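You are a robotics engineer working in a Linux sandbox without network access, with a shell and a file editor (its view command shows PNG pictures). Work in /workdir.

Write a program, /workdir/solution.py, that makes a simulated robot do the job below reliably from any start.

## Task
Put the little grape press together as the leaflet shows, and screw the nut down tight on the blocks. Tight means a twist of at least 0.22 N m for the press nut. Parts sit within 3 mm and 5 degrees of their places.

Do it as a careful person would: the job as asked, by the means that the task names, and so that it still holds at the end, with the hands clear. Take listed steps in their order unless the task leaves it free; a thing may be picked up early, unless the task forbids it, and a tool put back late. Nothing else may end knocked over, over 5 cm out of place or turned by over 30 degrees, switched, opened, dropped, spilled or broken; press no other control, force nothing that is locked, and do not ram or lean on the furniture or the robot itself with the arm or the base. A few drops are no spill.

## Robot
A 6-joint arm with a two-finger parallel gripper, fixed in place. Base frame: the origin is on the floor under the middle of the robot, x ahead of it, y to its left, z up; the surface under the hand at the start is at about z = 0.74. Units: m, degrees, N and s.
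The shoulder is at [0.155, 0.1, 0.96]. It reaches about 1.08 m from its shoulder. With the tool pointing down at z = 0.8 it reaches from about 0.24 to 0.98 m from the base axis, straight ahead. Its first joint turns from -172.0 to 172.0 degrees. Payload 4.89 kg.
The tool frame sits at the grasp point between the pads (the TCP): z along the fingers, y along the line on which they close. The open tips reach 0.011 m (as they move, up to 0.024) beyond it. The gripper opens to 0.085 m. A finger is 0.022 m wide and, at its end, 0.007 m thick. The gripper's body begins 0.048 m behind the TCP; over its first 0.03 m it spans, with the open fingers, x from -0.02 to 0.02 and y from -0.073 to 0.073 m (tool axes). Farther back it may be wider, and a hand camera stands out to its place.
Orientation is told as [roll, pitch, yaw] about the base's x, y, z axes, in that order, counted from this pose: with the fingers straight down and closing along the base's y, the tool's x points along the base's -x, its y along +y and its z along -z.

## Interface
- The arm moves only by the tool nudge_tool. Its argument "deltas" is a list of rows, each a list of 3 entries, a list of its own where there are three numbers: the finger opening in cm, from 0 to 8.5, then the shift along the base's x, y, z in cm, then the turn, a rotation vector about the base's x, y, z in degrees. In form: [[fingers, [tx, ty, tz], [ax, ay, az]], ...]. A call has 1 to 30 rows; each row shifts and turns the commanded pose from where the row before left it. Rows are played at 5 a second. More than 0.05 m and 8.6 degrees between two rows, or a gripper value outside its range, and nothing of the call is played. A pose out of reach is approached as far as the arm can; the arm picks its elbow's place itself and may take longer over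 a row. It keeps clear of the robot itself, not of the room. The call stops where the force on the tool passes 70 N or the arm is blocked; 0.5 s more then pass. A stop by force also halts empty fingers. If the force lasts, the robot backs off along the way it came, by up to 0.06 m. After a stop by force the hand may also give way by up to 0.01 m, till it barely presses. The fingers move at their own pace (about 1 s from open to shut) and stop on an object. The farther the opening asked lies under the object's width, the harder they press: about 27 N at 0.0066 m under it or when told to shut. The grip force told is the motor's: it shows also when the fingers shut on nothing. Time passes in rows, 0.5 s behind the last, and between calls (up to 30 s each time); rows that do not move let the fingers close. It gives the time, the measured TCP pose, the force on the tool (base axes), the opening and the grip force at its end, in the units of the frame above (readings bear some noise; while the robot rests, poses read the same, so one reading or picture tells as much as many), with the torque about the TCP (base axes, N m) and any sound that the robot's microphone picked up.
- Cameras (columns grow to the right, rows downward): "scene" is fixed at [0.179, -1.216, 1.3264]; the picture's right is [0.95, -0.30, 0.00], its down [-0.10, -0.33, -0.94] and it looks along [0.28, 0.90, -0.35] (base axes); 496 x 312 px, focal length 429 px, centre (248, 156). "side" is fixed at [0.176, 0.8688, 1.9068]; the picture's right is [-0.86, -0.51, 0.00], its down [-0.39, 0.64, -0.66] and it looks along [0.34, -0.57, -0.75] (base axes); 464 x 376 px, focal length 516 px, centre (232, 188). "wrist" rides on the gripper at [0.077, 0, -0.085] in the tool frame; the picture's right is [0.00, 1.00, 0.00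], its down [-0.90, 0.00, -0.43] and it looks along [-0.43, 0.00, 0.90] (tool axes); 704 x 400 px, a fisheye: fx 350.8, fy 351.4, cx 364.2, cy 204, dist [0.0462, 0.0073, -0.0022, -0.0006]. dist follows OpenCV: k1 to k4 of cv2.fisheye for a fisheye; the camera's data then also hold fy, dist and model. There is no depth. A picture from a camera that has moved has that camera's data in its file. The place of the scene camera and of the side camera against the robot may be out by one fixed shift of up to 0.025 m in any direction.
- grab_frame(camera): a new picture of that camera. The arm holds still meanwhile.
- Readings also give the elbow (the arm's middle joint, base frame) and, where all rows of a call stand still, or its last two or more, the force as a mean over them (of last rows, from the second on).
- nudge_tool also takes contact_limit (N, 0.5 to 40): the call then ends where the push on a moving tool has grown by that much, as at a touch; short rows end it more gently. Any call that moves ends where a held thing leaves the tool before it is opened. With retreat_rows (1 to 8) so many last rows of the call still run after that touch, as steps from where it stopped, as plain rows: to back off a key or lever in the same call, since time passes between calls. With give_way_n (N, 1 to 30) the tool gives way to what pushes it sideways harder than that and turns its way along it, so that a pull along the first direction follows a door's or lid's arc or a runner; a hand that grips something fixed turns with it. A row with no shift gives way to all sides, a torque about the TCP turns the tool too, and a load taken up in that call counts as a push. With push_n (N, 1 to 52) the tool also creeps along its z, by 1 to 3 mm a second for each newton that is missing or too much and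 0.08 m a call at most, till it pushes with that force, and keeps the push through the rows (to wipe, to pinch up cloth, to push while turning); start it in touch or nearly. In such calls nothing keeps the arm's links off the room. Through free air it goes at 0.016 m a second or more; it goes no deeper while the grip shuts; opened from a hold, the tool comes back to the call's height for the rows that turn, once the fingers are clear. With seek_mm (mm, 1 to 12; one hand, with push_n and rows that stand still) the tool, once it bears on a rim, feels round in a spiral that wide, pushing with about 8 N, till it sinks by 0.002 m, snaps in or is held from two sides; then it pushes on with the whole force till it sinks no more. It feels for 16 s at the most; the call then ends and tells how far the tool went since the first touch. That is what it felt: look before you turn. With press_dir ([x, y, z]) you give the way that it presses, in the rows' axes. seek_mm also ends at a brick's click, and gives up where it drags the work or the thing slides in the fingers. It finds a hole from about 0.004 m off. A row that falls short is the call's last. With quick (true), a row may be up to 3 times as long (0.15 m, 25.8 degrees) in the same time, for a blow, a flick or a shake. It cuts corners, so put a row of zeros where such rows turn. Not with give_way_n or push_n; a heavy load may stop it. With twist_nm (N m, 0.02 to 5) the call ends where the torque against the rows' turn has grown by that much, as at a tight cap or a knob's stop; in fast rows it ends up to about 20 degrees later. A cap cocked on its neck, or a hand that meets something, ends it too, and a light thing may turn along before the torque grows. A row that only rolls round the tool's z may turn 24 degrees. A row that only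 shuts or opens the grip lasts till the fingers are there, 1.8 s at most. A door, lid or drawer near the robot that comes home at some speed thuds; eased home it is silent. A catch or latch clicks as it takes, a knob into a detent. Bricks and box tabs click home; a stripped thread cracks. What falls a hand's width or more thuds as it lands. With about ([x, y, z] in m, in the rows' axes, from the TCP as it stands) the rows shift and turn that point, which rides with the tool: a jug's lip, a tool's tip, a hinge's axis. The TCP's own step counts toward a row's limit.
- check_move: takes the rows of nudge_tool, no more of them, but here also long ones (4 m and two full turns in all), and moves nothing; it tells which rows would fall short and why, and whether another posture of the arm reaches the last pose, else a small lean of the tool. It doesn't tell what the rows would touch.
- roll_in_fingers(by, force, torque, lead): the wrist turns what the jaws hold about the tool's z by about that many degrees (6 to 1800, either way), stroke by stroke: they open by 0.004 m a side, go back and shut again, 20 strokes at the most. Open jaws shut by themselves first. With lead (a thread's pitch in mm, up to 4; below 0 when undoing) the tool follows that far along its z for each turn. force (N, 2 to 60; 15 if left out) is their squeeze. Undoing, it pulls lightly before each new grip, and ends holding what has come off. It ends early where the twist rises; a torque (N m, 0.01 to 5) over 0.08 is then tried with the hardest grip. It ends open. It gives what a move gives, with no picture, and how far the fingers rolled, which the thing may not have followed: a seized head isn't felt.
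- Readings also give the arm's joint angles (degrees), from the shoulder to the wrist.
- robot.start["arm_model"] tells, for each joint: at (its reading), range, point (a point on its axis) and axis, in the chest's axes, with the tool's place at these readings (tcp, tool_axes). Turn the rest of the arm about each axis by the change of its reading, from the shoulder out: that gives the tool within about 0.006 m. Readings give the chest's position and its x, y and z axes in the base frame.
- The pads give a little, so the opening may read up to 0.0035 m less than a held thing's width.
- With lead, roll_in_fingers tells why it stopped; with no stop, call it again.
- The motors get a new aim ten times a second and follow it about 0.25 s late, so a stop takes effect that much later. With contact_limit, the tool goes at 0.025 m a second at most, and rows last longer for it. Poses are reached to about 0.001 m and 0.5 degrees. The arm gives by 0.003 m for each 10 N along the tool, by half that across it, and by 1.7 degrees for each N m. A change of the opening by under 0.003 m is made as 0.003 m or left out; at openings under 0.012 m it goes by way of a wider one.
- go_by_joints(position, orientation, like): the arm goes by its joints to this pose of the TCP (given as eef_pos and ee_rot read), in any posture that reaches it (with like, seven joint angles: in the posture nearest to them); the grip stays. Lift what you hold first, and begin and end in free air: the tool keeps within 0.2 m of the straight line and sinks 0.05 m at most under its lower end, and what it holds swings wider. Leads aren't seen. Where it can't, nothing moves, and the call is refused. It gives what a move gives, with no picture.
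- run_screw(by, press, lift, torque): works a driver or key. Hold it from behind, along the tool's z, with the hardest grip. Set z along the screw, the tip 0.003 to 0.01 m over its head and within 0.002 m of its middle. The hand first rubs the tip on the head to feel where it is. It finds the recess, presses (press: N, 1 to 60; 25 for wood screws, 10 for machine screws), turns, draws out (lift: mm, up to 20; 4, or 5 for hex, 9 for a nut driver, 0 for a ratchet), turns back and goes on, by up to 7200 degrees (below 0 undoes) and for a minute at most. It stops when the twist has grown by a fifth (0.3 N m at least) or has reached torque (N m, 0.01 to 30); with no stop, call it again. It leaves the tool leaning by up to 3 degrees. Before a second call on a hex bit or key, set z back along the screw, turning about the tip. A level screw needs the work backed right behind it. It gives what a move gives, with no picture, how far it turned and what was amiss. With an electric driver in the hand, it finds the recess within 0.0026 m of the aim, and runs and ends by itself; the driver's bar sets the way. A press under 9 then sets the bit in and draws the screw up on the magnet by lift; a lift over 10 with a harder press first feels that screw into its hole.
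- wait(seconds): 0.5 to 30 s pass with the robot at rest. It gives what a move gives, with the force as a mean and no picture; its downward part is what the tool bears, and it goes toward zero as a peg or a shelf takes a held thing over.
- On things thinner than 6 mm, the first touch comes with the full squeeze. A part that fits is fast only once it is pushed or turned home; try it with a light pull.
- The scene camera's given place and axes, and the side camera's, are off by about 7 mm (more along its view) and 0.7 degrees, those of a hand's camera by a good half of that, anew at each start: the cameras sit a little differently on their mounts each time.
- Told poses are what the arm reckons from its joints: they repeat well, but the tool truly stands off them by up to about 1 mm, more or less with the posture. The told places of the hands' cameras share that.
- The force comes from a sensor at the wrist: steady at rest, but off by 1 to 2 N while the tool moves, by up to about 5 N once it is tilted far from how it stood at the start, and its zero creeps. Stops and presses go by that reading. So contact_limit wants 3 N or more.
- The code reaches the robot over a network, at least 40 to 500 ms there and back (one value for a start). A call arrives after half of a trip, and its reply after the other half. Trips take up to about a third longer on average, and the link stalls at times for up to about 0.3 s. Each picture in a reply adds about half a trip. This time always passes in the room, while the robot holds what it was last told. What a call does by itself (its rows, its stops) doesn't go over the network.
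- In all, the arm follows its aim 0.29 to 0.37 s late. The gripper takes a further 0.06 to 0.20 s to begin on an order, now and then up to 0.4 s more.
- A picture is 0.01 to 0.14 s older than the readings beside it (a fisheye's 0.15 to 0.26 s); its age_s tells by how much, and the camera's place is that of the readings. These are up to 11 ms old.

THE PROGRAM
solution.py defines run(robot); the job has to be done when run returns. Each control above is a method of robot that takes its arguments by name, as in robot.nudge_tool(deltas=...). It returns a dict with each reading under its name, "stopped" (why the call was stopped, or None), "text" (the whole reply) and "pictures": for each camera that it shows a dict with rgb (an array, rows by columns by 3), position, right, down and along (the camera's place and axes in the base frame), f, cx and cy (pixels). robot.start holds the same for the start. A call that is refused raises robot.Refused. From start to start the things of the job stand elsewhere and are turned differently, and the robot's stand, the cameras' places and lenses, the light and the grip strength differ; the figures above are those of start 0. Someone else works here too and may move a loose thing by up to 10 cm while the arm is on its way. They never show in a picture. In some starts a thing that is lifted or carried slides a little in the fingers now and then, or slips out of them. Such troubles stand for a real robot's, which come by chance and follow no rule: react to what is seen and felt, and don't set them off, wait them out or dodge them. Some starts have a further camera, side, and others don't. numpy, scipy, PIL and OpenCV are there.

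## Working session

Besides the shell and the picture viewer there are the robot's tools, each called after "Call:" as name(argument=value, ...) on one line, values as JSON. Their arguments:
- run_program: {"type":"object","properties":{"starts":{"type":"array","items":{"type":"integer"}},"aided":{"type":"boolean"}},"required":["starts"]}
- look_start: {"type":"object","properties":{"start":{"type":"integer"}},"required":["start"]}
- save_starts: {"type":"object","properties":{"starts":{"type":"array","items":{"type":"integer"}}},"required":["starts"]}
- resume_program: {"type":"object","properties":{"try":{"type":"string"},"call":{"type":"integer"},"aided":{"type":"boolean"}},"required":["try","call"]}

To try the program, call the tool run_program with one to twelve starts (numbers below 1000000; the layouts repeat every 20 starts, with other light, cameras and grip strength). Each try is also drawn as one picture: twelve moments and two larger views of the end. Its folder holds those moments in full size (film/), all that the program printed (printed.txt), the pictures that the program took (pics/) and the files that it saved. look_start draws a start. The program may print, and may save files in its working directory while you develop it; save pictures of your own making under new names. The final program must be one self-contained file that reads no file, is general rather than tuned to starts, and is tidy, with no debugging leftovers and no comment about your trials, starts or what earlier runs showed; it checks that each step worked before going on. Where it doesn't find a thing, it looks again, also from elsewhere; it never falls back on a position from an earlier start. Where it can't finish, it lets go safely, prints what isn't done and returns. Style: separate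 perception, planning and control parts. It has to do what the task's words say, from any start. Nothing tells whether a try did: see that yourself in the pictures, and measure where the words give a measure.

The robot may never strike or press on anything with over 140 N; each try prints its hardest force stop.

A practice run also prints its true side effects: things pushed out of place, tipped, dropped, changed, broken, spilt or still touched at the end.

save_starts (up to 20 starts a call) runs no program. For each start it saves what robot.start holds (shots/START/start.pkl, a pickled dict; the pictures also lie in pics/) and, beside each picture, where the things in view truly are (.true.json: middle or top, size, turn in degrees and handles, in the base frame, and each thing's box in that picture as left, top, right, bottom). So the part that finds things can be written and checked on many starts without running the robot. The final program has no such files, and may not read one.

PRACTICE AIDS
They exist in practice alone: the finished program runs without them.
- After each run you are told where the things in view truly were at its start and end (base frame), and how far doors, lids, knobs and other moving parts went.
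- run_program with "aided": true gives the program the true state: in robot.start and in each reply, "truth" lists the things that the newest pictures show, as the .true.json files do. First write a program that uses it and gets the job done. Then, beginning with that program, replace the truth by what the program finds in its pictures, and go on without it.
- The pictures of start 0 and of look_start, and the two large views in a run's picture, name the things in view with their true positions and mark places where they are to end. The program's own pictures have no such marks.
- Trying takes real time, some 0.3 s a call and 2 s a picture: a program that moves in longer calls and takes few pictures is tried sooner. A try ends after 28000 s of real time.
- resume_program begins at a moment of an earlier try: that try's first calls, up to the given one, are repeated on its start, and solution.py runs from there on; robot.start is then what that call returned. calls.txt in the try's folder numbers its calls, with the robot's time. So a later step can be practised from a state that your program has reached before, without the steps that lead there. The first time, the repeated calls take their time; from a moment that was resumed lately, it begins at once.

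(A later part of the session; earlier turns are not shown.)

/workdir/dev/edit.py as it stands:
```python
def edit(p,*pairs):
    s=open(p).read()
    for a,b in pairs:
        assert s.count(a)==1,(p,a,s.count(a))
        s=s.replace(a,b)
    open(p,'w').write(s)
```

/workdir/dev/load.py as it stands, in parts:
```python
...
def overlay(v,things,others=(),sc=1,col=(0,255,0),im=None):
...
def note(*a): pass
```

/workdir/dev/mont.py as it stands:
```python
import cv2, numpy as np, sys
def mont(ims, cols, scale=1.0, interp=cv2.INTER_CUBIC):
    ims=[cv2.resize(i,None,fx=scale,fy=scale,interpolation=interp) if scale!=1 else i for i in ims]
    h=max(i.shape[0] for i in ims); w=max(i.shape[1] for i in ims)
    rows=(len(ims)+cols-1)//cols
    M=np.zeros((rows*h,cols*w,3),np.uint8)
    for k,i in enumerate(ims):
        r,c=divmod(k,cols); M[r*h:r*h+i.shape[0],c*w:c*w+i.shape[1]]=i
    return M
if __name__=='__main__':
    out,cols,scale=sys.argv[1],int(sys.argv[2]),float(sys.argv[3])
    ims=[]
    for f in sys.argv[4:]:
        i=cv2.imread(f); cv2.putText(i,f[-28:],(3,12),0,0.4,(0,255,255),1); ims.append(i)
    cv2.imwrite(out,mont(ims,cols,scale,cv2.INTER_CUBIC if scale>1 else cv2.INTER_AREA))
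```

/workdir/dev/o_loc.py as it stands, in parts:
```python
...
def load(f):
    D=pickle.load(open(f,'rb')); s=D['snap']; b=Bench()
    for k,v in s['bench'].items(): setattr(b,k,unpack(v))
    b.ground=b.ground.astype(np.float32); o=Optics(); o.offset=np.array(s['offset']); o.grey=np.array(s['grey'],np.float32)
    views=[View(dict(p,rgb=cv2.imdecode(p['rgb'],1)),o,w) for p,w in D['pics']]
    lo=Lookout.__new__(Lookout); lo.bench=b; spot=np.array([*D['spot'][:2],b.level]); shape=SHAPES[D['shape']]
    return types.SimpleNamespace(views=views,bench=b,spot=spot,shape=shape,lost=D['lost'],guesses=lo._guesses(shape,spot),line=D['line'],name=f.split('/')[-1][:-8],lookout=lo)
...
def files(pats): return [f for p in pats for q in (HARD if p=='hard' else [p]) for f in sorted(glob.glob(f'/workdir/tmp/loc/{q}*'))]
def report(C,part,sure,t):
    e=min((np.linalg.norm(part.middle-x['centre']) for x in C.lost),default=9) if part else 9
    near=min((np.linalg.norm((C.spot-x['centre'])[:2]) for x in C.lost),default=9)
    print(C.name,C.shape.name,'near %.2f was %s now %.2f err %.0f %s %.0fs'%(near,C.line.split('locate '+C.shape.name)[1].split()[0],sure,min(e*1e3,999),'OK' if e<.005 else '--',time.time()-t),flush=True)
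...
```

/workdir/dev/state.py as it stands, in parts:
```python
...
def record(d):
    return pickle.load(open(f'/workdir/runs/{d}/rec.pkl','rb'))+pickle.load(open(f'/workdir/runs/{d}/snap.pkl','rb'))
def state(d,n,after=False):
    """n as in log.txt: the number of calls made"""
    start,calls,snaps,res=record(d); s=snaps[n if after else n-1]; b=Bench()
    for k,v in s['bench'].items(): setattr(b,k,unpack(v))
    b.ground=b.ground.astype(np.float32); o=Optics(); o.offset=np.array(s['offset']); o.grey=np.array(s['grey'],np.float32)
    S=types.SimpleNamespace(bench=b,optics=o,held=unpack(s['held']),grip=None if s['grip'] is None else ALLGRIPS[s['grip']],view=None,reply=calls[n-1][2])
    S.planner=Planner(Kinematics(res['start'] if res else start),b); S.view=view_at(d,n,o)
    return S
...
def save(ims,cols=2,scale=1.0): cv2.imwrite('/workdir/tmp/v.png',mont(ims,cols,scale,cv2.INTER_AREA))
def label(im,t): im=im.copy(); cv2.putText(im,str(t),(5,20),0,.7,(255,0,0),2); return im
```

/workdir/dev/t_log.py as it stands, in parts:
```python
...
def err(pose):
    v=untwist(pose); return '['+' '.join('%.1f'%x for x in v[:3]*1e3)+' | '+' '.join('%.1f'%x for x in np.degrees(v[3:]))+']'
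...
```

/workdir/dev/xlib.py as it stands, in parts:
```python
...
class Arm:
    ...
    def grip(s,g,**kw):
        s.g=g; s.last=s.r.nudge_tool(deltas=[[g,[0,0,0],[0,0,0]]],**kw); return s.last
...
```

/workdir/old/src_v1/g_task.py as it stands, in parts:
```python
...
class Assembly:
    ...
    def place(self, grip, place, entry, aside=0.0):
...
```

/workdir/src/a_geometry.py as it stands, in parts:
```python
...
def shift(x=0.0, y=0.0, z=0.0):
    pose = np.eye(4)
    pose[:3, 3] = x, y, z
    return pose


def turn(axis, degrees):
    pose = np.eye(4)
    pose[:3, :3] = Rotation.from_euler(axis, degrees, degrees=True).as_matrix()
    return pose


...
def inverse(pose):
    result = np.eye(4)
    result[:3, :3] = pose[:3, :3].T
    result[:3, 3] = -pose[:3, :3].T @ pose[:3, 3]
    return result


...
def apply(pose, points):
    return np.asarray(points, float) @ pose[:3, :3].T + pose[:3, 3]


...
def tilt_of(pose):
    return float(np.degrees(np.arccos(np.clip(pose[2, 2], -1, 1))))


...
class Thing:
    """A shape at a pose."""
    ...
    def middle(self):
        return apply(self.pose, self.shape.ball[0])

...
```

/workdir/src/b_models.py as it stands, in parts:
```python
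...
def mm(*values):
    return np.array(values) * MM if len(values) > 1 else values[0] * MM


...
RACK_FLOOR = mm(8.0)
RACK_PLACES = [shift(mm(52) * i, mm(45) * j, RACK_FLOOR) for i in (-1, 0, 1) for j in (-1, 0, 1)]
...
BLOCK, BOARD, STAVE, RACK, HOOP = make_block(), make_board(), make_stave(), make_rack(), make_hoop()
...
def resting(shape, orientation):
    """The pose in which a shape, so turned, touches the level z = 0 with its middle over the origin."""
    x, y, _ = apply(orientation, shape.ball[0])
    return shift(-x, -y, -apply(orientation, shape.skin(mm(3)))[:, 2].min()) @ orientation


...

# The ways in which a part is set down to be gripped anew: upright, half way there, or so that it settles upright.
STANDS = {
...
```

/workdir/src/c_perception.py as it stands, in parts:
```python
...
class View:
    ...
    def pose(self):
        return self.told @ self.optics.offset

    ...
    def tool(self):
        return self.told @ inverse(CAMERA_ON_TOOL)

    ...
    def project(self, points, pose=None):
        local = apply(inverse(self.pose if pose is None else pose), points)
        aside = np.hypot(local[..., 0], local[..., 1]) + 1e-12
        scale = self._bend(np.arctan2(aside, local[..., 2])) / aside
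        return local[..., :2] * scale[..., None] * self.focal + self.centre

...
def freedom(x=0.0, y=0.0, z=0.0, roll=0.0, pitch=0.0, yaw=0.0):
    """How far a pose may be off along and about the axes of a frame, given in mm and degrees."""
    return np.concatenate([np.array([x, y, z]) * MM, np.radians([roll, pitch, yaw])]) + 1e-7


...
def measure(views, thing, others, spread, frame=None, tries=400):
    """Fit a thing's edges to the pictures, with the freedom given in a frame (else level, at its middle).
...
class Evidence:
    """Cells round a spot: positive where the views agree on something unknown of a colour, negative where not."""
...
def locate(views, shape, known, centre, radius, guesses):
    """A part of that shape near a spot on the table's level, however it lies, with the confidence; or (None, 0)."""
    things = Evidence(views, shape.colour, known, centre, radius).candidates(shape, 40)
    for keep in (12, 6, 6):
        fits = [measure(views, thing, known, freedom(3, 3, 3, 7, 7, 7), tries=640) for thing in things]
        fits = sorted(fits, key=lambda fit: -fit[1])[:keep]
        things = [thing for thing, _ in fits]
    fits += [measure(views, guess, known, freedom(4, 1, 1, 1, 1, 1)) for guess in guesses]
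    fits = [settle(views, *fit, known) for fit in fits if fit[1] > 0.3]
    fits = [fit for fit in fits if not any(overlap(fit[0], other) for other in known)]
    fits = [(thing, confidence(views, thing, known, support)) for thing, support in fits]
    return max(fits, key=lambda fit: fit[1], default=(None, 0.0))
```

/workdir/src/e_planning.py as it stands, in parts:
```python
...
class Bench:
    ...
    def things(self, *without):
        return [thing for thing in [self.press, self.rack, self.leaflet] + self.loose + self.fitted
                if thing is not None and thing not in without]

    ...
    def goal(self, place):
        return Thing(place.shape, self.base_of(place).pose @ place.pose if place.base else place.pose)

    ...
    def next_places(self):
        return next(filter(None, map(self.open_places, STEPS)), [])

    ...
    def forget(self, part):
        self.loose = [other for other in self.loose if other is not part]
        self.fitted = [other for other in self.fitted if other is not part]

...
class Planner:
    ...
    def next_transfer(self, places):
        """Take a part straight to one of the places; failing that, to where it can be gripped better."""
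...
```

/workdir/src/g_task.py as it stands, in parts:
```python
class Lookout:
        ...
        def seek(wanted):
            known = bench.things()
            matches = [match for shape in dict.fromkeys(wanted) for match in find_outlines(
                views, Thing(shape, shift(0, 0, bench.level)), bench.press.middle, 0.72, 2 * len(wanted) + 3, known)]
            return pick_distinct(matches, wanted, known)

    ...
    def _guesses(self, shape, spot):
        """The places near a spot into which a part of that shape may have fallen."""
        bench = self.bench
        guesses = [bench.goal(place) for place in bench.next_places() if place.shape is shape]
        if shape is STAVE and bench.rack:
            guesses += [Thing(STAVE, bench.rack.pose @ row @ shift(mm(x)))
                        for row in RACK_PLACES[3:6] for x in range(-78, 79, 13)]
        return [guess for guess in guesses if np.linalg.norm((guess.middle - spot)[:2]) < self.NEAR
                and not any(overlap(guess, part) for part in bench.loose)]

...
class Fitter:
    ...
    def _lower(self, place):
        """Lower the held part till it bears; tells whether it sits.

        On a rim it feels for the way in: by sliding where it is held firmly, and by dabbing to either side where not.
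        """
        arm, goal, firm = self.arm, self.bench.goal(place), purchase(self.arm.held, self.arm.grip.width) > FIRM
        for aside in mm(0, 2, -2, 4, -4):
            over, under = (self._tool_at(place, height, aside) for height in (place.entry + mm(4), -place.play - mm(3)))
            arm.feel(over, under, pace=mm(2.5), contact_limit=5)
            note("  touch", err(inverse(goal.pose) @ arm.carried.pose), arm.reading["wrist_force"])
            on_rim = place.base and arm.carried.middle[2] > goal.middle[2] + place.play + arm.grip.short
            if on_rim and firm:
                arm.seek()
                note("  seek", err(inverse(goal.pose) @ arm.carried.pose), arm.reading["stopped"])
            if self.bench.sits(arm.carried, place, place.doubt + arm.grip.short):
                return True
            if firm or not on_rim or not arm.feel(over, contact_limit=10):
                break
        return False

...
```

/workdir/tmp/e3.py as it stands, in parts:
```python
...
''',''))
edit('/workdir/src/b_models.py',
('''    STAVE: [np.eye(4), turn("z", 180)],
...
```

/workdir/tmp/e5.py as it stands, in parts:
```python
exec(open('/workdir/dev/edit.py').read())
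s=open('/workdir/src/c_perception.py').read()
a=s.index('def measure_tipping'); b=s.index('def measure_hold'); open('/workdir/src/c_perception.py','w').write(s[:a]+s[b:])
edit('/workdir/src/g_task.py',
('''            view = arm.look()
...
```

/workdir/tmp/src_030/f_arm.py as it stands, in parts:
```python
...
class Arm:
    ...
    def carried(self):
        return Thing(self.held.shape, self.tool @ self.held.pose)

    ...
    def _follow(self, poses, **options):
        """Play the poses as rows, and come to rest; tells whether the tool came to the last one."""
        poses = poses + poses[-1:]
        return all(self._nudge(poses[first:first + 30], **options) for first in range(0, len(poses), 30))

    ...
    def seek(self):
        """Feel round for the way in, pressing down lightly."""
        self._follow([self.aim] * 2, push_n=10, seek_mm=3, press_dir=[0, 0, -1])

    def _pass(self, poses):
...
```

```bash
cd /workdir && sed -n 40,62p runs/031_start35/calls.txt | cut -c1-260; ls runs/031_start35 runs/031_start35/pics | head -60; cat dev/o_loc.py; cat dev/t_drop.py
```

```text
40 107.0 s grab_frame
41 109.2 s nudge_tool
42 112.1 s nudge_tool
43 117.2 s nudge_tool
44 117.5 s grab_frame
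45 121.7 s nudge_tool
46 121.9 s grab_frame
47 125.5 s nudge_tool
48 130.8 s nudge_tool
49 135.0 s nudge_tool
50 135.3 s grab_frame
51 139.6 s nudge_tool
52 139.8 s grab_frame
53 143.1 s nudge_tool
54 147.8 s nudge_tool
55 152.1 s nudge_tool
56 155.5 s nudge_tool
57 160.7 s nudge_tool
58 160.9 s grab_frame
59 164.5 s nudge_tool
60 164.7 s grab_frame
61 168.5 s nudge_tool
62 169.9 s nudge_tool
runs/031_start35:
calls.txt
film
film.png
log.txt
pics
printed.txt
rec.pkl
snap.pkl
solution.py

runs/031_start35/pics:
000_scene.json
000_scene.png
000_side.json
000_side.png
000_wrist.json
000_wrist.png
002_wrist.json
002_wrist.png
005_wrist.json
005_wrist.png
007_wrist.json
007_wrist.png
010_wrist.json
010_wrist.png
012_wrist.json
012_wrist.png
015_wrist.json
015_wrist.png
017_wrist.json
017_wrist.png
020_wrist.json
020_wrist.png
022_wrist.json
022_wrist.png
025_wrist.json
025_wrist.png
027_wrist.json
027_wrist.png
030_wrist.json
030_wrist.png
033_wrist.json
033_wrist.png
035_wrist.json
035_wrist.png
038_wrist.json
038_wrist.png
042_wrist.json
042_wrist.png
045_wrist.json
045_wrist.png
049_wrist.json
049_wrist.png
052_wrist.json
052_wrist.png
057_wrist.json
057_wrist.png
059_wrist.json
059_wrist.png
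"""o_loc.py PATTERN...: run locate on the collected looks"""
exec(open('/workdir/dev/state.py').read())
def load(f):
    D=pickle.load(open(f,'rb')); s=D['snap']; b=Bench()
    for k,v in s['bench'].items(): setattr(b,k,unpack(v))
    b.ground=b.ground.astype(np.float32); o=Optics(); o.offset=np.array(s['offset']); o.grey=np.array(s['grey'],np.float32)
    views=[View(dict(p,rgb=cv2.imdecode(p['rgb'],1)),o,w) for p,w in D['pics']]
    lo=Lookout.__new__(Lookout); lo.bench=b; spot=np.array([*D['spot'][:2],b.level]); shape=SHAPES[D['shape']]
    return types.SimpleNamespace(views=views,bench=b,spot=spot,shape=shape,lost=D['lost'],guesses=lo._guesses(shape,spot),line=D['line'],name=f.split('/')[-1][:-8],lookout=lo)
HARD='030_start35_0396 030_start35_0454 030_start35_0500 030_start35_0604 030_start35_0781 030_start35_0822 030_start35_0845 030_start35_0883 030_start35_0936 030_start39_0296 030_start39_0519 030_start39_0573 030_start39_0624 030_start39_0741 030_start39_0796 030_start29_0053'.split()
def files(pats): return [f for p in pats for q in (HARD if p=='hard' else [p]) for f in sorted(glob.glob(f'/workdir/tmp/loc/{q}*'))]
def report(C,part,sure,t):
    e=min((np.linalg.norm(part.middle-x['centre']) for x in C.lost),default=9) if part else 9
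    near=min((np.linalg.norm((C.spot-x['centre'])[:2]) for x in C.lost),default=9)
    print(C.name,C.shape.name,'near %.2f was %s now %.2f err %.0f %s %.0fs'%(near,C.line.split('locate '+C.shape.name)[1].split()[0],sure,min(e*1e3,999),'OK' if e<.005 else '--',time.time()-t),flush=True)
if __name__=='__main__' and sys.argv[0].endswith('o_loc.py'):
    for f in files(sys.argv[1:]):
        C=load(f); t=time.time(); report(C,*locate(C.views,C.shape,C.bench.things(),C.spot,.18,C.guesses),t)
# practice only: let parts fall at random moments, and skip the screwing
_R=[None]; _LEFT=[None,None]; _P={'stave':.3,'block':.15,'half board':.2,'hoop':.5,'nut':.4}; _N=[0]
NutDriver.screw_down=lambda self:None
_get=Recorder.__getattr__
def _dropping(s,name):
    call=_get(s,name)
    if name!='nudge_tool': return call
    def f(**kw):
        arm=_A[0].arm
        if _R[0] is None: _R[0]=np.random.default_rng(int(abs(s.start['pictures']['scene']['position'][0])*1e6))
        if not arm.held: _LEFT[:]=None,None; return call(**kw)
        if _LEFT[0] is None:
            _LEFT[0]=True; _LEFT[1]=int(_R[0].integers(6,48)) if _R[0].uniform()<_P[arm.held.shape.name] and not _N[0] else None
            _N[0]=max(_N[0]-1,0)
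        rows=kw['deltas']
        if _LEFT[1] is None or kw.get('contact_limit')==5 or 'seek_mm' in kw: return call(**kw)
        if _LEFT[1]>=len(rows)-1: _LEFT[1]-=len(rows)-1; return call(**kw)
        k=_LEFT[1]; _LEFT[1]=None; _N[0]=2; rows=[list(r) for r in rows[:k+3]]
        for r in rows[k:]: r[0]=100*arm.grip.width+.6
        note('FORCED',arm.held.shape.name,k,len(kw['deltas']),kw.get('contact_limit'))
        return dict(call(**dict(kw,deltas=rows)),stopped='the held thing left the tool')
    return f
Recorder.__getattr__=_dropping
```

```bash
cd /workdir && cat > tmp/q.py <<'EOF'
exec(open('/workdir/dev/state.py').read())
d='031_start35'
start,calls,_,_=record(d)
for n in (47,48,53,54,107):
    print(n,calls[n-1][1].get('contact_limit'),len(calls[n-1][1]['deltas']),calls[n-1][2]['text'][:700],'\n')
ims=[]
for n in (46,52,106):
    S=state(d,n,True)
    ims.append(label(S.view.rgb,n))
S=state(d,46,True); 
ims.append(overlay(S.view,[S.bench.press,Thing(BOARD,S.view.tool@S.held.pose)]) if 'overlay' in globals() else ims[0])
save(ims)
EOF
rm -f tmp/v.png; python3 tmp/q.py 2>&1 | tail -60; grep -n "def overlay" -A12 dev/load.py
```

```text
48 None 3 time_s: 130.8
eef_pos: [0.7706, -0.0361, 0.8394]
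ee_rot: [-0.8, 16.1, -101.2]
wrist_force: [0.4, 0.3, 0.1]
mean force: [0.26, 0.87, 5.39]
torque: [0.06, -0.02, 0.02]
gripper_width: 0.018
grasp_force: 44.4
joint angles: [-19.2, 38.9, 0.0, 84.1, 119.9, 74.2, 81.5]
elbow: [0.3142, -0.0809, 1.2909]
joints allow a turn about the tool's z of: [90.0, -250.0]
the tool went since the first touch: [-0.001, 0.0, -0.0111]
chest position: [0.0001, -0.0001, 0.9599]
chest axes: [[1.0, 0.0, 0.0], [0.0, 1.0, 0.0], [0.0, 0.0, 1.0]]
stopped in row 3: it sank and bears again, or is held from two sides; the commanded pose is now the measured one 

53 5 19 time_s: 143.1
eef_pos: [0.7714, -0.0371, 0.8501]
ee_rot: [0.2, 15.3, -100.6]
wrist_force: [0.9, 0.4, 0.0]
torque: [-0.04, 0.1, 0.04]
gripper_width: 0.018
grasp_force: 43.9
joint angles: [-19.1, 37.9, 0.0, 84.2, 120.0, 74.9, 81.3]
elbow: [0.309, -0.0789, 1.2951]
joints allow a turn about the tool's z of: [90.0, -250.0]
chest position: [0.0001, -0.0001, 0.9599]
chest axes: [[1.0, 0.0, 0.0], [0.0, 1.0, 0.0], [0.0, 0.0, 1.0]]
stopped in row 7: the force on the tool changed by as much as was asked; the commanded pose now lies on the row's line, as far along as the tool got 

54 None 3 time_s: 147.8
eef_pos: [0.7705, -0.037, 0.8388]
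ee_rot: [-0.5, 16.8, -100.5]
wrist_force: [-0.6, 0.9, 1.0]
mean force: [0.32, 0.87, 5.74]
torque: [-0.15, 0.04, -0.01]
gripper_width: 0.018
grasp_force: 44.0
joint angles: [-19.5, 38.9, 0.0, 84.3, 120.0, 73.5, 80.4]
elbow: [0.314, -0.0833, 1.2909]
joints allow a turn about the tool's z of: [90.0, -250.0]
the tool went since the first touch: [-0.0012, 0.0001, -0.0111]
chest position: [0.0001, -0.0001, 0.9599]
chest axes: [[1.0, 0.0, 0.0], [0.0, 1.0, 0.0], [0.0, 0.0, 1.0]]
stopped in row 3: it sank and bears again, or is held from two sides; the commanded pose is now the measured one 

107 5 19 time_s: 318.1
eef_pos: [0.717, -0.0258, 0.8313]
ee_rot: [0.0, 14.9, -100.8]
wrist_force: [0.4, 0.6, -0.1]
torque: [-0.12, 0.03, 0.05]
gripper_width: 0.018
grasp_force: 44.1
joint angles: [-19.5, 33.1, 0.0, 95.8, 126.6, 75.3, 80.9]
elbow: [0.2809, -0.0712, 1.316]
joints allow a turn about the tool's z of: [90.0, -250.0]
chest position: [0.0001, -0.0001, 0.9599]
chest axes: [[1.0, 0.0, 0.0], [0.0, 1.0, 0.0], [0.0, 0.0, 1.0]]
stopped in row 18: the force on the tool changed by as much as was asked; the commanded pose now lies on the row's line, as far along as the tool got 

19:def overlay(v,things,others=(),sc=1,col=(0,255,0),im=None):
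20-    if im is None: im=cv2.resize(v.rgb[:,:,::-1],None,fx=sc,fy=sc,interpolation=cv2.INTER_CUBIC)
21-    for th in things:
22-        P=apply(th.pose,th.shape.edges(apply(inverse(th.pose),v.eye))[0]); d=np.linalg.norm(P-v.eye,axis=1)
23-        ok=cast(list(things)+list(others),v.eye,(P-v.eye)/d[:,None],-.0007)[0]>d
24-        for p in v.project(P[ok]):
25-            x,y=np.round((p+.5)*sc-.5).astype(int)
26-            if 0<=x<im.shape[1] and 0<=y<im.shape[0]:
27-                im[y,x]=col
28-                if sc>=2: im[y:y+2,x:x+2]=col
29-    return im
30-def err(pose):
31-    v=untwist(pose); return '['+' '.join('%.1f'%x for x in v[:3]*1e3)+' | '+' '.join('%.1f'%x for x in np.degrees(v[3:]))+']'
```

```bash
cd /workdir && for r in runs/025_* runs/026_* runs/029_* runs/030_* runs/031_*; do grep -a -B1 " seek " $r/log.txt | cut -c1-75 | sed "s|^|${r#runs/} |" | grep -av -- "--$"; done | head -120; grep -a -h TROUBLE runs/025_*/log.txt runs/026_*/log.txt runs/029_*/log.txt | sed 's/^ *[0-9]* //; s/\[.*//' | sort | uniq -c
```

```text
025_start19 203   touch [0.1 -0.4 18.0 | -0.2 0.0 0.3] [-0.9, 1.0, -0.7]
025_start19 204   seek [-0.2 0.8 -1.8 | -0.2 0.3 -0.5] None
025_start19 248   touch [-0.1 -0.1 19.6 | -0.1 0.1 0.0] [-0.8, 0.7, -0.5]
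025_start19 249   seek [-0.8 1.1 -0.8 | -0.3 -0.0 1.2] None
025_start20 197   touch [-0.3 0.1 18.8 | 0.1 -0.1 -0.2] [-0.5, 0.3, -0.9]
025_start20 198   seek [0.7 -0.7 -0.3 | 0.2 0.3 -0.7] None
026_start21  78   touch [0.1 -0.1 2.4 | -0.1 -0.0 0.2] [-1.7, 0.2, 1.3]
026_start21  79   seek [2.9 0.6 -0.1 | 0.5 -1.2 -0.0] stopped in row 3: it sank and bea
026_start22  57   touch [0.0 -0.7 8.3 | 0.0 -0.1 0.2] [-0.3, -0.6, -0.2]
026_start22  58   seek [0.5 1.4 -1.0 | 0.2 -0.1 0.2] stopped in row 3: it sank and bear
026_start25 118   touch [0.2 0.1 2.5 | -0.0 -0.0 0.1] [-0.9, 0.4, -0.8]
026_start25 119   seek [2.6 2.0 0.0 | 0.2 0.3 -2.1] None
026_start25 139   touch [-0.0 -0.3 23.7 | -0.2 0.1 0.1] [0.9, -0.2, 0.0]
026_start25 140   seek [-1.5 1.2 21.8 | -0.1 0.2 0.1] None
026_start26  60   touch [-0.1 0.8 19.7 | 0.2 0.1 -0.2] [0.0, -0.1, 1.0]
026_start26  61   seek [0.0 -0.2 0.1 | -0.6 -0.1 -0.6] stopped in row 3: it sank and be
029_start35 231   touch [0.3 0.4 1.8 | 0.1 -0.2 -0.1] [-0.9, 0.5, 0.0]
029_start35 232   seek [-1.0 0.8 0.9 | -0.6 -0.3 -0.4] None
029_start42 141   touch [0.6 0.7 24.5 | 0.1 -0.0 -0.0] [-0.1, -0.6, 0.3]
029_start42 142   seek [0.8 -0.9 5.6 | -0.1 -0.1 0.0] stopped in row 3: it sank and bea
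029_start42 185   touch [-0.5 0.6 3.6 | 0.2 -0.1 0.1] [0.3, -0.3, 0.9]
029_start42 186   seek [-0.1 0.0 3.4 | 0.6 0.5 0.1] None
030_start29 312   touch [0.3 -0.6 2.9 | 0.2 -0.2 -0.0] [0.2, -0.6, 0.5]
030_start29 313   seek [-2.2 -0.7 -0.8 | 0.1 0.9 -0.5] None
030_start32  81   touch [-0.1 -0.2 9.0 | -0.1 0.3 -0.2] [0.7, 2.0, 0.5]
030_start32  82   seek [-1.5 1.0 -0.2 | 0.3 0.1 0.5] stopped in row 3: it sank and bear
030_start32 211   touch [0.2 0.0 2.1 | -0.1 -0.4 -0.1] [1.1, 3.9, -1.9]
030_start32 212   seek [-1.4 2.2 -1.5 | -0.6 -0.2 0.4] None
030_start33 237   touch [0.1 -0.1 1.8 | -0.3 -0.1 -0.2] [-0.4, 0.5, -0.5]
030_start33 238   seek [0.3 -0.2 0.2 | 0.3 -0.1 0.7] None
030_start35 142   touch [-0.1 0.4 2.9 | 0.2 -0.4 -0.1] [-0.5, 0.3, -0.3]
030_start35 143   seek [0.7 1.6 -0.3 | 0.1 0.7 0.7] None
030_start35 206   touch [-0.0 -0.1 7.6 | -0.1 0.0 -0.0] [0.6, 0.5, 0.0]
030_start35 207   seek [-1.8 -1.4 7.9 | -0.3 -0.2 0.8] None
030_start35 212   touch [-0.2 0.8 5.5 | 0.2 0.3 -0.2] [-0.2, 0.9, 0.2]
030_start35 213   seek [1.9 0.8 2.9 | -0.0 -0.1 1.9] None
030_start35 253   touch [0.2 0.2 4.5 | -0.1 -0.0 -0.3] [-1.6, -0.8, 0.4]
030_start35 254   seek [-2.2 -0.6 1.0 | 0.3 -0.0 -0.6] None
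030_start35 284   touch [0.2 0.1 2.9 | -0.2 -0.6 -0.0] [-1.7, -0.2, 0.2]
030_start35 285   seek [-0.4 1.0 0.1 | -0.4 -2.4 -0.8] None
030_start35 371   touch [0.2 0.1 1.9 | 0.0 -0.2 -0.2] [-0.7, 0.3, -0.4]
030_start35 372   seek [-0.5 0.3 1.4 | -0.7 -0.4 0.5] None
031_start35  47   touch [0.5 0.2 17.2 | 0.0 -0.2 0.1] [0.3, 0.7, 0.0]
031_start35  48   seek [-2.2 -1.0 7.9 | -0.7 2.5 -0.6] stopped in row 3: it sank and be
031_start35  53   touch [0.6 0.3 19.2 | 0.1 -0.4 0.0] [0.9, 0.4, 0.0]
031_start35  54   seek [-0.4 -1.3 8.9 | -0.5 1.1 0.3] stopped in row 3: it sank and bea
031_start35 325   touch [0.2 0.3 19.3 | -0.0 -0.1 -0.2] [-1.1, -0.1, -0.7]
031_start35 326   seek [1.5 1.1 0.2 | -0.1 0.3 -0.7] None
031_start35 461   touch [-0.4 -0.2 2.3 | 0.0 -0.1 0.3] [-1.1, 0.2, 0.2]
031_start35 462   seek [-0.0 -0.5 2.0 | 0.6 -0.2 -1.0] None
031_start39 360   touch [0.0 -0.2 18.6 | 0.0 0.2 0.0] [-0.4, -0.5, -0.9]
031_start39 361   seek [-0.9 1.1 -0.6 | -0.5 0.2 0.5] None
     14 TROUBLE no stave can be taken to its place 
      5 TROUBLE the block slipped out of the fingers 
      2 TROUBLE the half board is not where it was 
      3 TROUBLE the stave slipped out of the fingers 
```

```bash
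cd /workdir && grep -a -n "FORCED\|TROUBLE\|locate" runs/031_start35/log.txt | tail -42 | cut -c1-170; ls tmp/loc | grep -c . ; ls tmp/loc | grep 031_start35; cat dev/o_locset.py
```

```text
406:471 FORCED stave 1 26 None
407:472 TROUBLE the stave slipped out of the fingers [0.683, 0.303, 0.833]
411:484     locate stave 0.329 [647.0 301.0 745.3 | 1.3 0.0 93.5]
413:524     locate stave 0 None
435:535     locate stave 0 None
436:535 TROUBLE no stave can be taken to its place None
438:576     locate stave 0 None
461:587     locate stave 0.317 [652.0 293.0 747.6 | 0.0 0.0 93.1]
462:587 TROUBLE no stave can be taken to its place None
464:628     locate stave 0 None
487:639     locate stave 0.31 [648.8 293.1 747.4 | 1.5 1.5 93.0]
488:639 TROUBLE no stave can be taken to its place None
490:680     locate stave 0 None
513:691     locate stave 0.3 [647.9 293.2 748.3 | 0.0 -0.0 93.4]
514:691 TROUBLE no stave can be taken to its place None
516:732     locate stave 0 None
540:743     locate stave 0.326 [648.2 292.7 747.6 | 0.0 -0.0 92.9]
541:743 TROUBLE no stave can be taken to its place None
543:784     locate stave 0 None
566:795     locate stave 0.294 [652.1 293.7 747.6 | 0.0 0.0 93.7]
567:795 TROUBLE no stave can be taken to its place None
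569:836     locate stave 0 None
592:847     locate stave 0.326 [648.1 292.8 747.7 | 0.0 -0.0 92.6]
593:847 TROUBLE no stave can be taken to its place None
595:888     locate stave 0 None
619:899     locate stave 0.296 [647.8 292.0 748.6 | 0.0 -0.0 93.5]
620:899 TROUBLE no stave can be taken to its place None
622:940     locate stave 0 None
645:951     locate stave 0.287 [648.2 292.0 747.7 | 0.0 -0.0 93.7]
646:951 TROUBLE no stave can be taken to its place None
648:992     locate stave 0 None
671:1003     locate stave 0.303 [648.1 292.8 748.0 | 0.0 -0.0 93.7]
672:1003 TROUBLE no stave can be taken to its place None
674:1044     locate stave 0 None
697:1055     locate stave 0.327 [648.7 293.4 747.1 | 1.8 1.2 93.3]
698:1055 TROUBLE no stave can be taken to its place None
700:1096     locate stave 0 None
723:1107     locate stave 0.294 [648.1 293.0 747.7 | 0.0 -0.0 93.2]
724:1107 TROUBLE no stave can be taken to its place None
726:1148     locate stave 0 None
749:1159     locate stave 0.313 [694.7 275.4 746.6 | -0.9 -0.4 93.2]
750:1159 TROUBLE no stave can be taken to its place None
119
"""Collect the recorded looks for lost parts, with the true places: tmp/loc/*.pkl"""
exec(open('/workdir/dev/state.py').read())
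import os,re
os.makedirs('/workdir/tmp/loc',exist_ok=True)
TN={'stave':'oak stave','block':'notched block','half board':'half board'}
for f in sorted(glob.glob('/workdir/runs/0*_start*/log.txt')):
    d=f.split('/')[-2]
    if int(d[:3])<int(sys.argv[1]) or not os.path.exists(f.replace('log.txt','snap.pkl')): continue
    seen=set(); L=open(f).read().splitlines()
    for l in L:
        m=re.match(r' *(\d+) +locate (stave|block|half board) ',l)
        if not m or (m[1],m[2]) in seen: continue
        seen.add((m[1],m[2])); n=int(m[1]); start,calls,snaps,res=record(d)
        if calls[n-1][0]!='grab_frame' or 'truth' not in calls[n-1][2]: continue
        S=state(d,n); ks=[]
        for k in looks(d,n-25,n)[::-1][:5]:
            v=view_at(d,k,S.optics); p=v.eye+.32*v.told[:3,2]
            if ks and np.linalg.norm(p-spot)>.012: break
            spot=p if not ks else spot; ks.append(k)
        if len(ks)<2: continue
        T={}
        for k in ks:
            for t in calls[k-1][2]['truth']:
                if t['name']==TN[m[2]]: T[tuple(t['centre'])]=t
        known=[p for p in S.bench.loose+S.bench.fitted if p.shape.name==m[2]]
        lost=[t for c,t in T.items() if all(np.linalg.norm(p.middle-c)>.008 for p in known)]
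        pics=[(calls[k-1][2]['pictures']['wrist'],view_at(d,k,S.optics).opening) for k in ks[::-1]]
        pickle.dump(dict(snap=snaps[n-1],pics=pics,lost=lost,shape=m[2],spot=spot,line=l,start={k:v for k,v in (res['start'] if res else start).items() if k!='pictures'}),open(f'/workdir/tmp/loc/{d}_{n:04d}_{m[2][:3]}.pkl','wb'))
        print(d,n,m[2],len(ks),[(t['centre'],t['tilt'],round(np.linalg.norm((t['centre']-spot)[:2]),2)) for t in lost],l[l.index('locate'):][:70],flush=True)
```

```bash
cd /workdir && python3 dev/o_locset.py 31 > tmp/locset31.txt 2>&1; grep 031_start35 tmp/locset31.txt | cut -c1-200 | head; cat > tmp/q.py <<'EOF'
exec(open('/workdir/dev/o_loc.py').read())
C=load(files(['031_start35_0484'])[0]); print(C.lost, err(C.bench.rack.pose))
print(apply(inverse(C.bench.rack.pose),np.array(C.lost[0]['centre']))*1e3)
ims=[]
for v in C.views[:4]:
    p=v.project(np.array(C.lost[0]['centre'])).astype(int); x=int(np.clip(p[0]-130,0,704-260)); y=int(np.clip(p[1]-100,0,200))
    ims.append(cv2.resize(v.rgb[y:y+200,x:x+260,::-1],None,fx=2.5,fy=2.5,interpolation=cv2.INTER_CUBIC))
save(ims)
EOF
rm -f tmp/v.png; python3 tmp/q.py
```

```text
031_start35 95 half board 5 [([0.719, -0.133, 0.755], 126, np.float64(0.04))] locate half board 0.853 [720.2 -130.2 789.8 | -123.8 29.4 -15.0]
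031_start35 128 half board 5 [([0.638, -0.14, 0.755], 126, np.float64(0.06))] locate half board 0.812 [638.9 -137.5 789.6 | -123.7 21.8 -11.3]
031_start35 156 half board 5 [([0.589, -0.306, 0.758], 0, np.float64(0.0))] locate half board 0.796 [561.7 -321.6 739.0 | 0.0 -0.0 -61.3]
031_start35 176 half board 5 [([0.798, -0.044, 0.823], 0, np.float64(0.03))] locate half board 0.796 [766.9 -44.5 804.1 | 0.0 -0.0 -91.7]
031_start35 252 block 5 [([0.893, -0.085, 0.749], 90, np.float64(0.05))] locate block 0.806 [876.6 -75.9 747.7 | 81.7 44.8 44.8]
031_start35 300 block 5 [([0.657, -0.484, 0.759], 0, np.float64(0.09))] locate block 0.817 [656.1 -484.4 739.0 | 0.0 -0.0 -35.7]
031_start35 434 stave 5 [([0.663, -0.018, 0.835], 0, np.float64(0.0))] locate stave 0.707 [662.1 -19.1 783.5 | 0.0 0.0 100.2]
031_start35 484 stave 5 [([0.649, 0.27, 0.766], 90, np.float64(0.04))] locate stave 0.329 [647.0 301.0 745.3 | 1.3 0.0 93.5]
031_start35 524 stave 5 [([0.649, 0.27, 0.766], 90, np.float64(0.29))] locate stave 0 None
031_start35 535 stave 5 [([0.649, 0.27, 0.766], 90, np.float64(0.05))] locate stave 0 None
[{'name': 'oak stave', 'centre': [0.649, 0.27, 0.766], 'size': [0.036, 0.01, 0.1], 'yaw': 8.0, 'tilt': 90, 'foot_top_z': [0.748, 0.784]}] [693.8 278.1 739.1 | 0.0 0.0 93.0]
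[-5.75560191 45.19531928 26.93020805]
```

View /workdir/tmp/v.png

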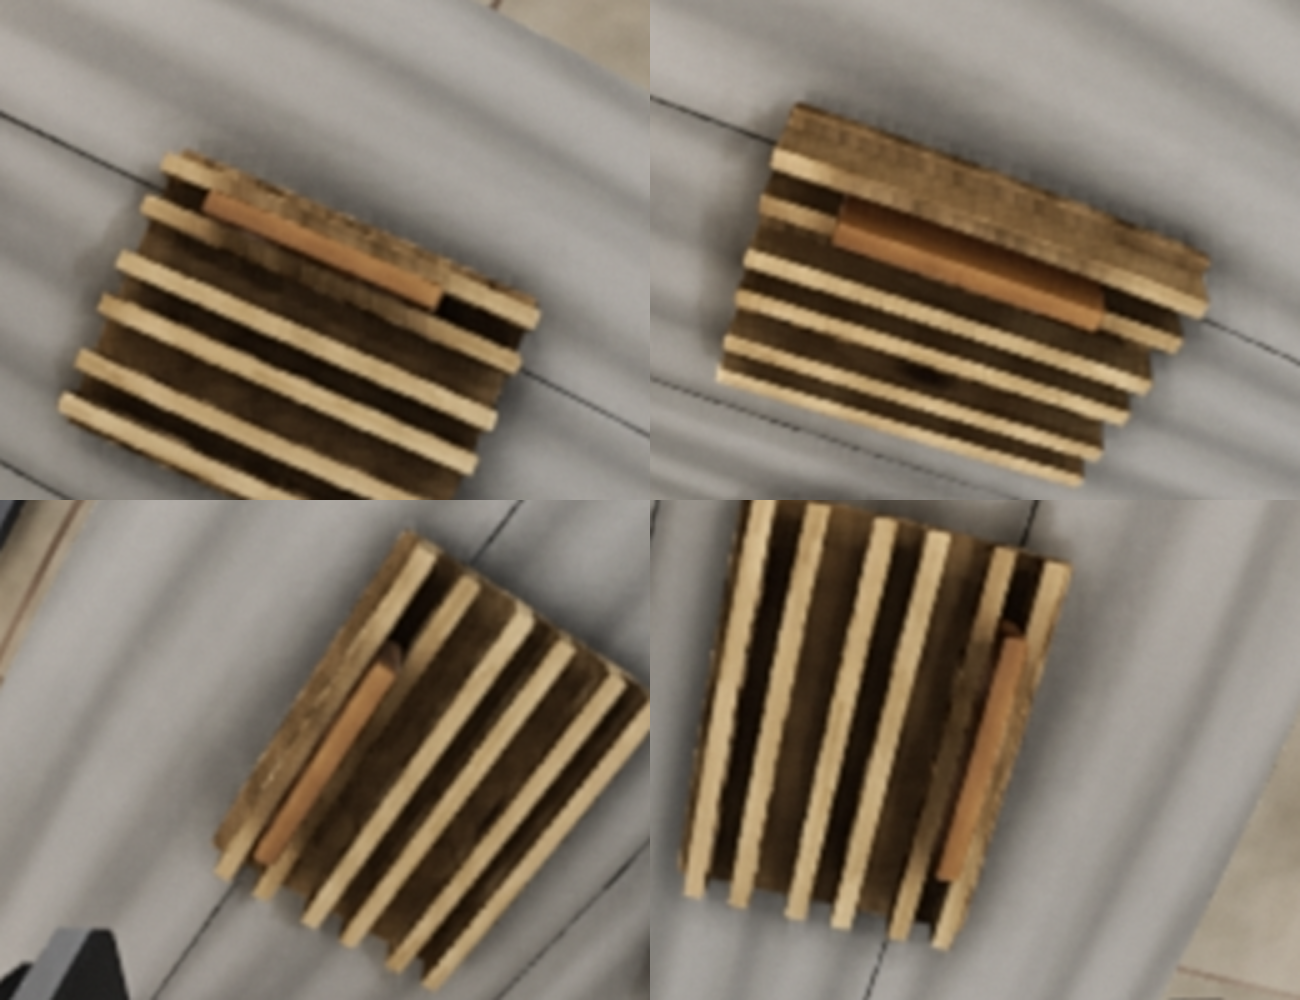

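```bash
cd /workdir && rm -rf tmp/src_031 && cp -r src tmp/src_031 && cat > tmp/e.py <<'EOF'
exec(open('/workdir/dev/edit.py').read())
edit('/workdir/src/b_models.py',
('''# The ways in which a part is set down''','''# Where a stave comes to rest that drops back into the rack: standing in a groove, or on its edge between two fins.
RACK_LIES = [shift(mm(x), mm(y), RACK_FLOOR) for y in (-45, 0, 45) for x in range(-78, 79, 13)] + [
    shift(mm(x), mm(22.5 * k), RACK_FLOOR) @ resting(STAVE, turn("y", 90)) for k in range(-2, 3)
    for x in range(-65, 66, 13)]

# The ways in which a part is set down'''))
edit('/workdir/src/g_task.py',
('''            guesses += [Thing(STAVE, bench.rack.pose @ row @ shift(mm(x)))
                        for row in RACK_PLACES[3:6] for x in range(-78, 79, 13)]
''','''            guesses += [Thing(STAVE, bench.rack.pose @ lie) for lie in RACK_LIES]
'''),
('''            on_rim = place.base and arm.carried.middle[2] > goal.middle[2] + place.play + arm.grip.short
            if on_rim and firm:
                arm.seek()
                note("  seek", err(inverse(goal.pose) @ arm.carried.pose), arm.reading["stopped"])
''','''            for _ in range(2):  # a board may bear on the ring first, and then on the rib
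                on_rim = place.base and arm.carried.middle[2] > goal.middle[2] + place.play + arm.grip.short
                if not (on_rim and firm and arm.seek()):
                    break
'''))
edit('/workdir/src/f_arm.py',
('''        """Feel round for the way in, pressing down lightly."""
        self._follow([self.aim] * 2, push_n=10, seek_mm=3, press_dir=[0, 0, -1])
''','''        """Feel round for the way in, pressing down lightly; tells whether the tool has sunk into something."""
        before = self.tool[2, 3]
        self._follow([self.aim] * 2, push_n=10, seek_mm=3, press_dir=[0, 0, -1])
        note("  seek", (self.tool[2, 3] - before) * 1e3, self.reading["stopped"])
        return self.tool[2, 3] < before - mm(5)
'''))
edit('/workdir/src/c_perception.py',
('''measure(views, guess, known, freedom(4, 1, 1, 1, 1, 1)) for guess in guesses''','''measure(views, guess, known, freedom(3, 3, 1, 2, 2, 2)) for guess in guesses'''))
EOF
python3 tmp/e.py && cat dev/load.py | head -18 && python3 dev/o_loc.py 031_start35_0484 031_start35_0587 031_start35_0434; ls tmp/loc | grep _sta | wc -l
```

```text
import glob,sys,pickle,json,time
sys.path.insert(0,'/workdir/dev')
from mont import mont
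for _f in sorted(glob.glob('/workdir/src/[a-y]_*.py')): exec(compile(open(_f).read(),_f,'exec'))
def gathered(i):
    f=glob.glob(f'/workdir/runs/00[79]_start{i}/gather.pkl')[0]; out,tr=pickle.load(open(f,'rb')); o=Optics(); V={}
    for p in out:
        p['rgb']=cv2.imdecode(p['rgb'],1); V.setdefault(p['tag'],[]).append(View(p,o,p['opening']))
    T={}
    for t in tr:
        pose=upright(*t['centre'][:2],.74,t['yaw'])
        if t['name']=='grape press': T.setdefault(PRESS,[]).append(pose@shift(0,.013))
        if t['name']=='half board': T.setdefault(BOARD,[]).append(pose@shift(0,-.031))
        if t['name']=='notched block': T.setdefault(BLOCK,[]).append(pose)
        if t['name']=='oak stave': T.setdefault(STAVE,[]).append(pose@shift(0,0,.008))
    if i==17: V['press']=V['press'][1:]
    return V,T,o
GATH=(0,1,4,5,6,10,12,17,18)
031_start35_0484 stave near 0.04 was 0.329 now 0.77 err 1 OK 19s
031_start35_0587 stave near 0.04 was 0.317 now 0.75 err 1 OK 19s
031_start35_0434 stave near 0.00 was 0.707 now 0.71 err 2 OK 16s
180
```

```bash
cd /workdir && nproc && cat > tmp/q.py <<'EOF'
exec(open('/workdir/dev/o_loc.py').read())
k,m=map(int,sys.argv[1:3])
Evidence.__init__=lambda *a:None; Evidence.candidates=lambda *a:[]
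fs=sorted(glob.glob('/workdir/tmp/loc/*_sta*'))
fs=[f for f in fs if '031_start35' not in f or int(f.split('_')[-2])<600]
for f in fs[k::m]:
    C=load(f); t=time.time()
    if len(C.guesses)>3: print(len(C.guesses),end=' '); report(C,*locate(C.views,C.shape,C.bench.things(),C.spot,.18,C.guesses),t)
EOF
for k in 0 1 2 3; do OMP_NUM_THREADS=1 python3 tmp/q.py $k 4 > tmp/g$k.txt 2>&1 & done; wait; cat tmp/g?.txt | sort -k2 | cut -c1-100
```

```text
2
53 025_start18_0251 stave near 0.00 was 0.653 now 0.66 err 1 OK 27s
27 025_start20_0154 stave near 0.01 was 0.723 now 0.72 err 1 OK 15s
6 026_start23_0244 stave near 0.13 was 0.809 now 0.33 err 77 -- 5s
76 026_start23_0345 stave near 0.00 was 0.881 now 0.43 err 131 -- 36s
74 026_start23_0357 stave near 0.00 was 0.832 now 0.44 err 115 -- 37s
74 027_start23_0040 stave near 0.00 was 0.852 now 0.42 err 106 -- 39s
74 027_start23_0059 stave near 0.05 was 0.884 now 0.42 err 189 -- 37s
48 028_start28_0262 stave near 0.34 was 0.433 now 0.45 err 841 -- 24s
94 028_start28_0415 stave near 0.34 was 0.342 now 0.45 err 829 -- 43s
94 028_start28_0467 stave near 0.34 was 0.347 now 0.46 err 847 -- 37s
41 028_start30_0266 stave near 0.10 was 0.696 now 0.49 err 93 -- 26s
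25 028_start31_0176 stave near 0.02 was 0.764 now 0.34 err 133 -- 12s
62 028_start31_0320 stave near 0.04 was 0.786 now 0.42 err 132 -- 28s
94 028_start31_0340 stave near 0.08 was 0.787 now 0.37 err 151 -- 36s
7 028_start32_0483 stave near 0.09 was 0.781 now 0.33 err 253 -- 6s
62 030_start29_0463 stave near 0.02 was 0.751 now 0.46 err 111 -- 37s
87 030_start29_0524 stave near 0.07 was 0.769 now 0.55 err 107 -- 26s
41 030_start30_0267 stave near 0.13 was 0.881 now 0.49 err 150 -- 25s
63 030_start35_0414 stave near 0.16 was 0.425 now 0.46 err 255 -- 30s
72 030_start35_0465 stave near 0.23 was 0.374 now 0.37 err 253 -- 28s
8 030_start35_0500 stave near 0.03 was 0.474 now 0.51 err 170 -- 5s
64 030_start35_0518 stave near 0.16 was 0.394 now 0.44 err 208 -- 29s
72 030_start35_0569 stave near 0.23 was 0.396 now 0.39 err 260 -- 24s
8 030_start35_0604 stave near 0.03 was 0.43 now 0.49 err 169 -- 5s
72 030_start35_0655 stave near 0.23 was 0.466 now 0.45 err 261 -- 30s
72 030_start35_0706 stave near 0.25 was 0.443 now 0.45 err 225 -- 26s
71 030_start35_0757 stave near 0.23 was 0.43 now 0.40 err 213 -- 28s
6 030_start35_0781 stave near 0.03 was 0.445 now 0.44 err 84 -- 4s
81 030_start35_0822 stave near 0.01 was 0.348 now 0.41 err 96 -- 35s
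83 030_start35_0845 stave near 0.10 was 0.413 now 0.39 err 94 -- 32s
8 030_start35_0883 stave near 0.03 was 0.461 now 0.50 err 94 -- 6s
57 030_start35_0924 stave near 0.01 was 0.719 now 0.45 err 98 -- 24s
79 030_start35_0947 stave near 0.23 was 0.335 now 0.45 err 261 -- 24s
74 030_start35_1034 stave near 0.17 was 0.453 now 0.44 err 254 -- 25s
4 030_start39_0335 stave near 0.00 was 0.823 now 0.00 err 999 -- 2s
94 030_start39_0519 stave near 0.05 was 0.347 now 0.48 err 111 -- 28s
94 030_start39_0573 stave near 0.19 was 0.397 now 0.44 err 141 -- 23s
94 030_start39_0624 stave near 0.11 was 0.429 now 0.47 err 127 -- 21s
85 030_start39_0683 stave near 0.18 was 0.39 now 0.52 err 145 -- 20s
85 030_start39_0741 stave near 0.18 was 0.402 now 0.51 err 147 -- 19s
94 030_start39_0796 stave near 0.19 was 0.405 now 0.45 err 117 -- 23s
94 030_start39_0850 stave near 0.19 was 0.373 now 0.45 err 131 -- 22s
28 031_start21_0161 stave near 0.03 was 0.772 now 0.77 err 1 OK 15s
72 031_start21_0265 stave near 0.06 was 0.759 now 0.72 err 2 OK 18s
49 031_start24_0228 stave near 0.00 was 0.646 now 0.51 err 171 -- 14s
15 031_start24_0275 stave near 0.08 was 0.821 now 0.44 err 127 -- 9s
94 031_start24_0324 stave near 0.07 was 0.681 now 0.54 err 97 -- 20s
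72 031_start26_0248 stave near 0.00 was 0.731 now 0.69 err 1 OK 15s
94 031_start35_0484 stave near 0.04 was 0.329 now 0.77 err 1 OK 17s
94 031_start35_0535 stave near 0.05 was 0 now 0.74 err 1 OK 16s
94 031_start35_0587 stave near 0.04 was 0.317 now 0.75 err 1 OK 18s
28 031_start36_0178 stave near 0.07 was 0.726 now 0.39 err 156 -- 9s
32 031_start36_0194 stave near 0.00 was 0.63 now 0.63 err 1 OK 8s
18 031_start36_0271 stave near 0.10 was 0.806 now 0.49 err 127 -- 9s
94 031_start36_0393 stave near 0.00 was 0.715 now 0.44 err 17 -- 18s
94 031_start36_0484 stave near 0.00 was 0.472 now 0.40 err 66 -- 27s
94 031_start36_0535 stave near 0.05 was 0.695 now 0.65 err 2 OK 34s
94 031_start36_0554 stave near 0.01 was 0.613 now 0.62 err 2 OK 19s
83 031_start38_0239 stave near 0.03 was 0.794 now 0.80 err 2 OK 25s
38 031_start39_0319 stave near 0.02 was 0.674 now 0.53 err 195 -- 28s
60 031_start39_0383 stave near 0.03 was 0.765 now 0.48 err 149 -- 17s
```

```bash
cd /workdir && cat > tmp/q2.py <<'EOF'
exec(open('/workdir/dev/state.py').read())
for d,n in (('031_start35',484),):
    S=state(d,n); b=S.bench; P=S.planner
    for k in (-2,-1,0,1,2):
      for x in (-52,0,39):
        part=Thing(STAVE,b.rack.pose@shift(mm(x),mm(22.5*k),RACK_FLOOR)@resting(STAVE,turn('y',90))); b.loose.append(part); t=time.time()
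        T=P.next_transfer(b.next_places())
        print(k,x,T and (T.place.base and T.place.base.name,T.askew,err(T.grip.tips),T.grip.width,round(tilt_of(T.place.pose))),'%.0fs'%(time.time()-t),flush=True); b.forget(part)
EOF
python3 tmp/q2.py
```

```text
-2 -52 (None, 0, '[-2.9 0.0 88.8 | 0.0 -75.0 0.0]', np.float64(0.01), 90) 9s
-2 0 (None, 0, '[-3.0 0.0 88.0 | -0.0 -90.0 -0.0]', np.float64(0.01), 90) 8s
-2 39 (None, 0, '[-3.0 0.0 88.0 | -0.0 -90.0 -0.0]', np.float64(0.01), 90) 8s
-1 -52 ('rack', 14, '[2.6 0.0 89.5 | 90.0 0.0 155.9]', np.float64(0.01), 0) 3s
-1 0 (None, 0, '[-3.0 0.0 88.0 | -0.0 -90.0 -0.0]', np.float64(0.01), 90) 8s
-1 39 (None, 0, '[-3.0 0.0 88.0 | -0.0 -90.0 -0.0]', np.float64(0.01), 90) 8s
0 -52 ('rack', 14, '[2.6 0.0 89.5 | 90.0 0.0 155.9]', np.float64(0.01), 0) 3s
0 0 (None, 0, '[-3.0 0.0 88.0 | -0.0 -90.0 -0.0]', np.float64(0.01), 90) 8s
0 39 (None, 0, '[-3.0 0.0 88.0 | -0.0 -90.0 -0.0]', np.float64(0.01), 90) 7s
1 -52 ('rack', 0, '[2.6 0.0 89.5 | 90.0 0.0 155.9]', np.float64(0.01), 0) 2s
1 0 (None, 0, '[-3.0 0.0 88.0 | -0.0 -90.0 -0.0]', np.float64(0.01), 90) 8s
1 39 (None, 0, '[-3.0 0.0 88.0 | -0.0 -90.0 -0.0]', np.float64(0.01), 90) 8s
2 -52 ('rack', 0, '[2.6 0.0 89.5 | 90.0 0.0 155.9]', np.float64(0.01), 0) 2s
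2 0 (None, 0, '[-3.0 0.0 88.0 | -0.0 -90.0 -0.0]', np.float64(0.01), 90) 8s
2 39 (None, 0, '[-3.0 0.0 88.0 | -0.0 -90.0 -0.0]', np.float64(0.01), 90) 8s
```

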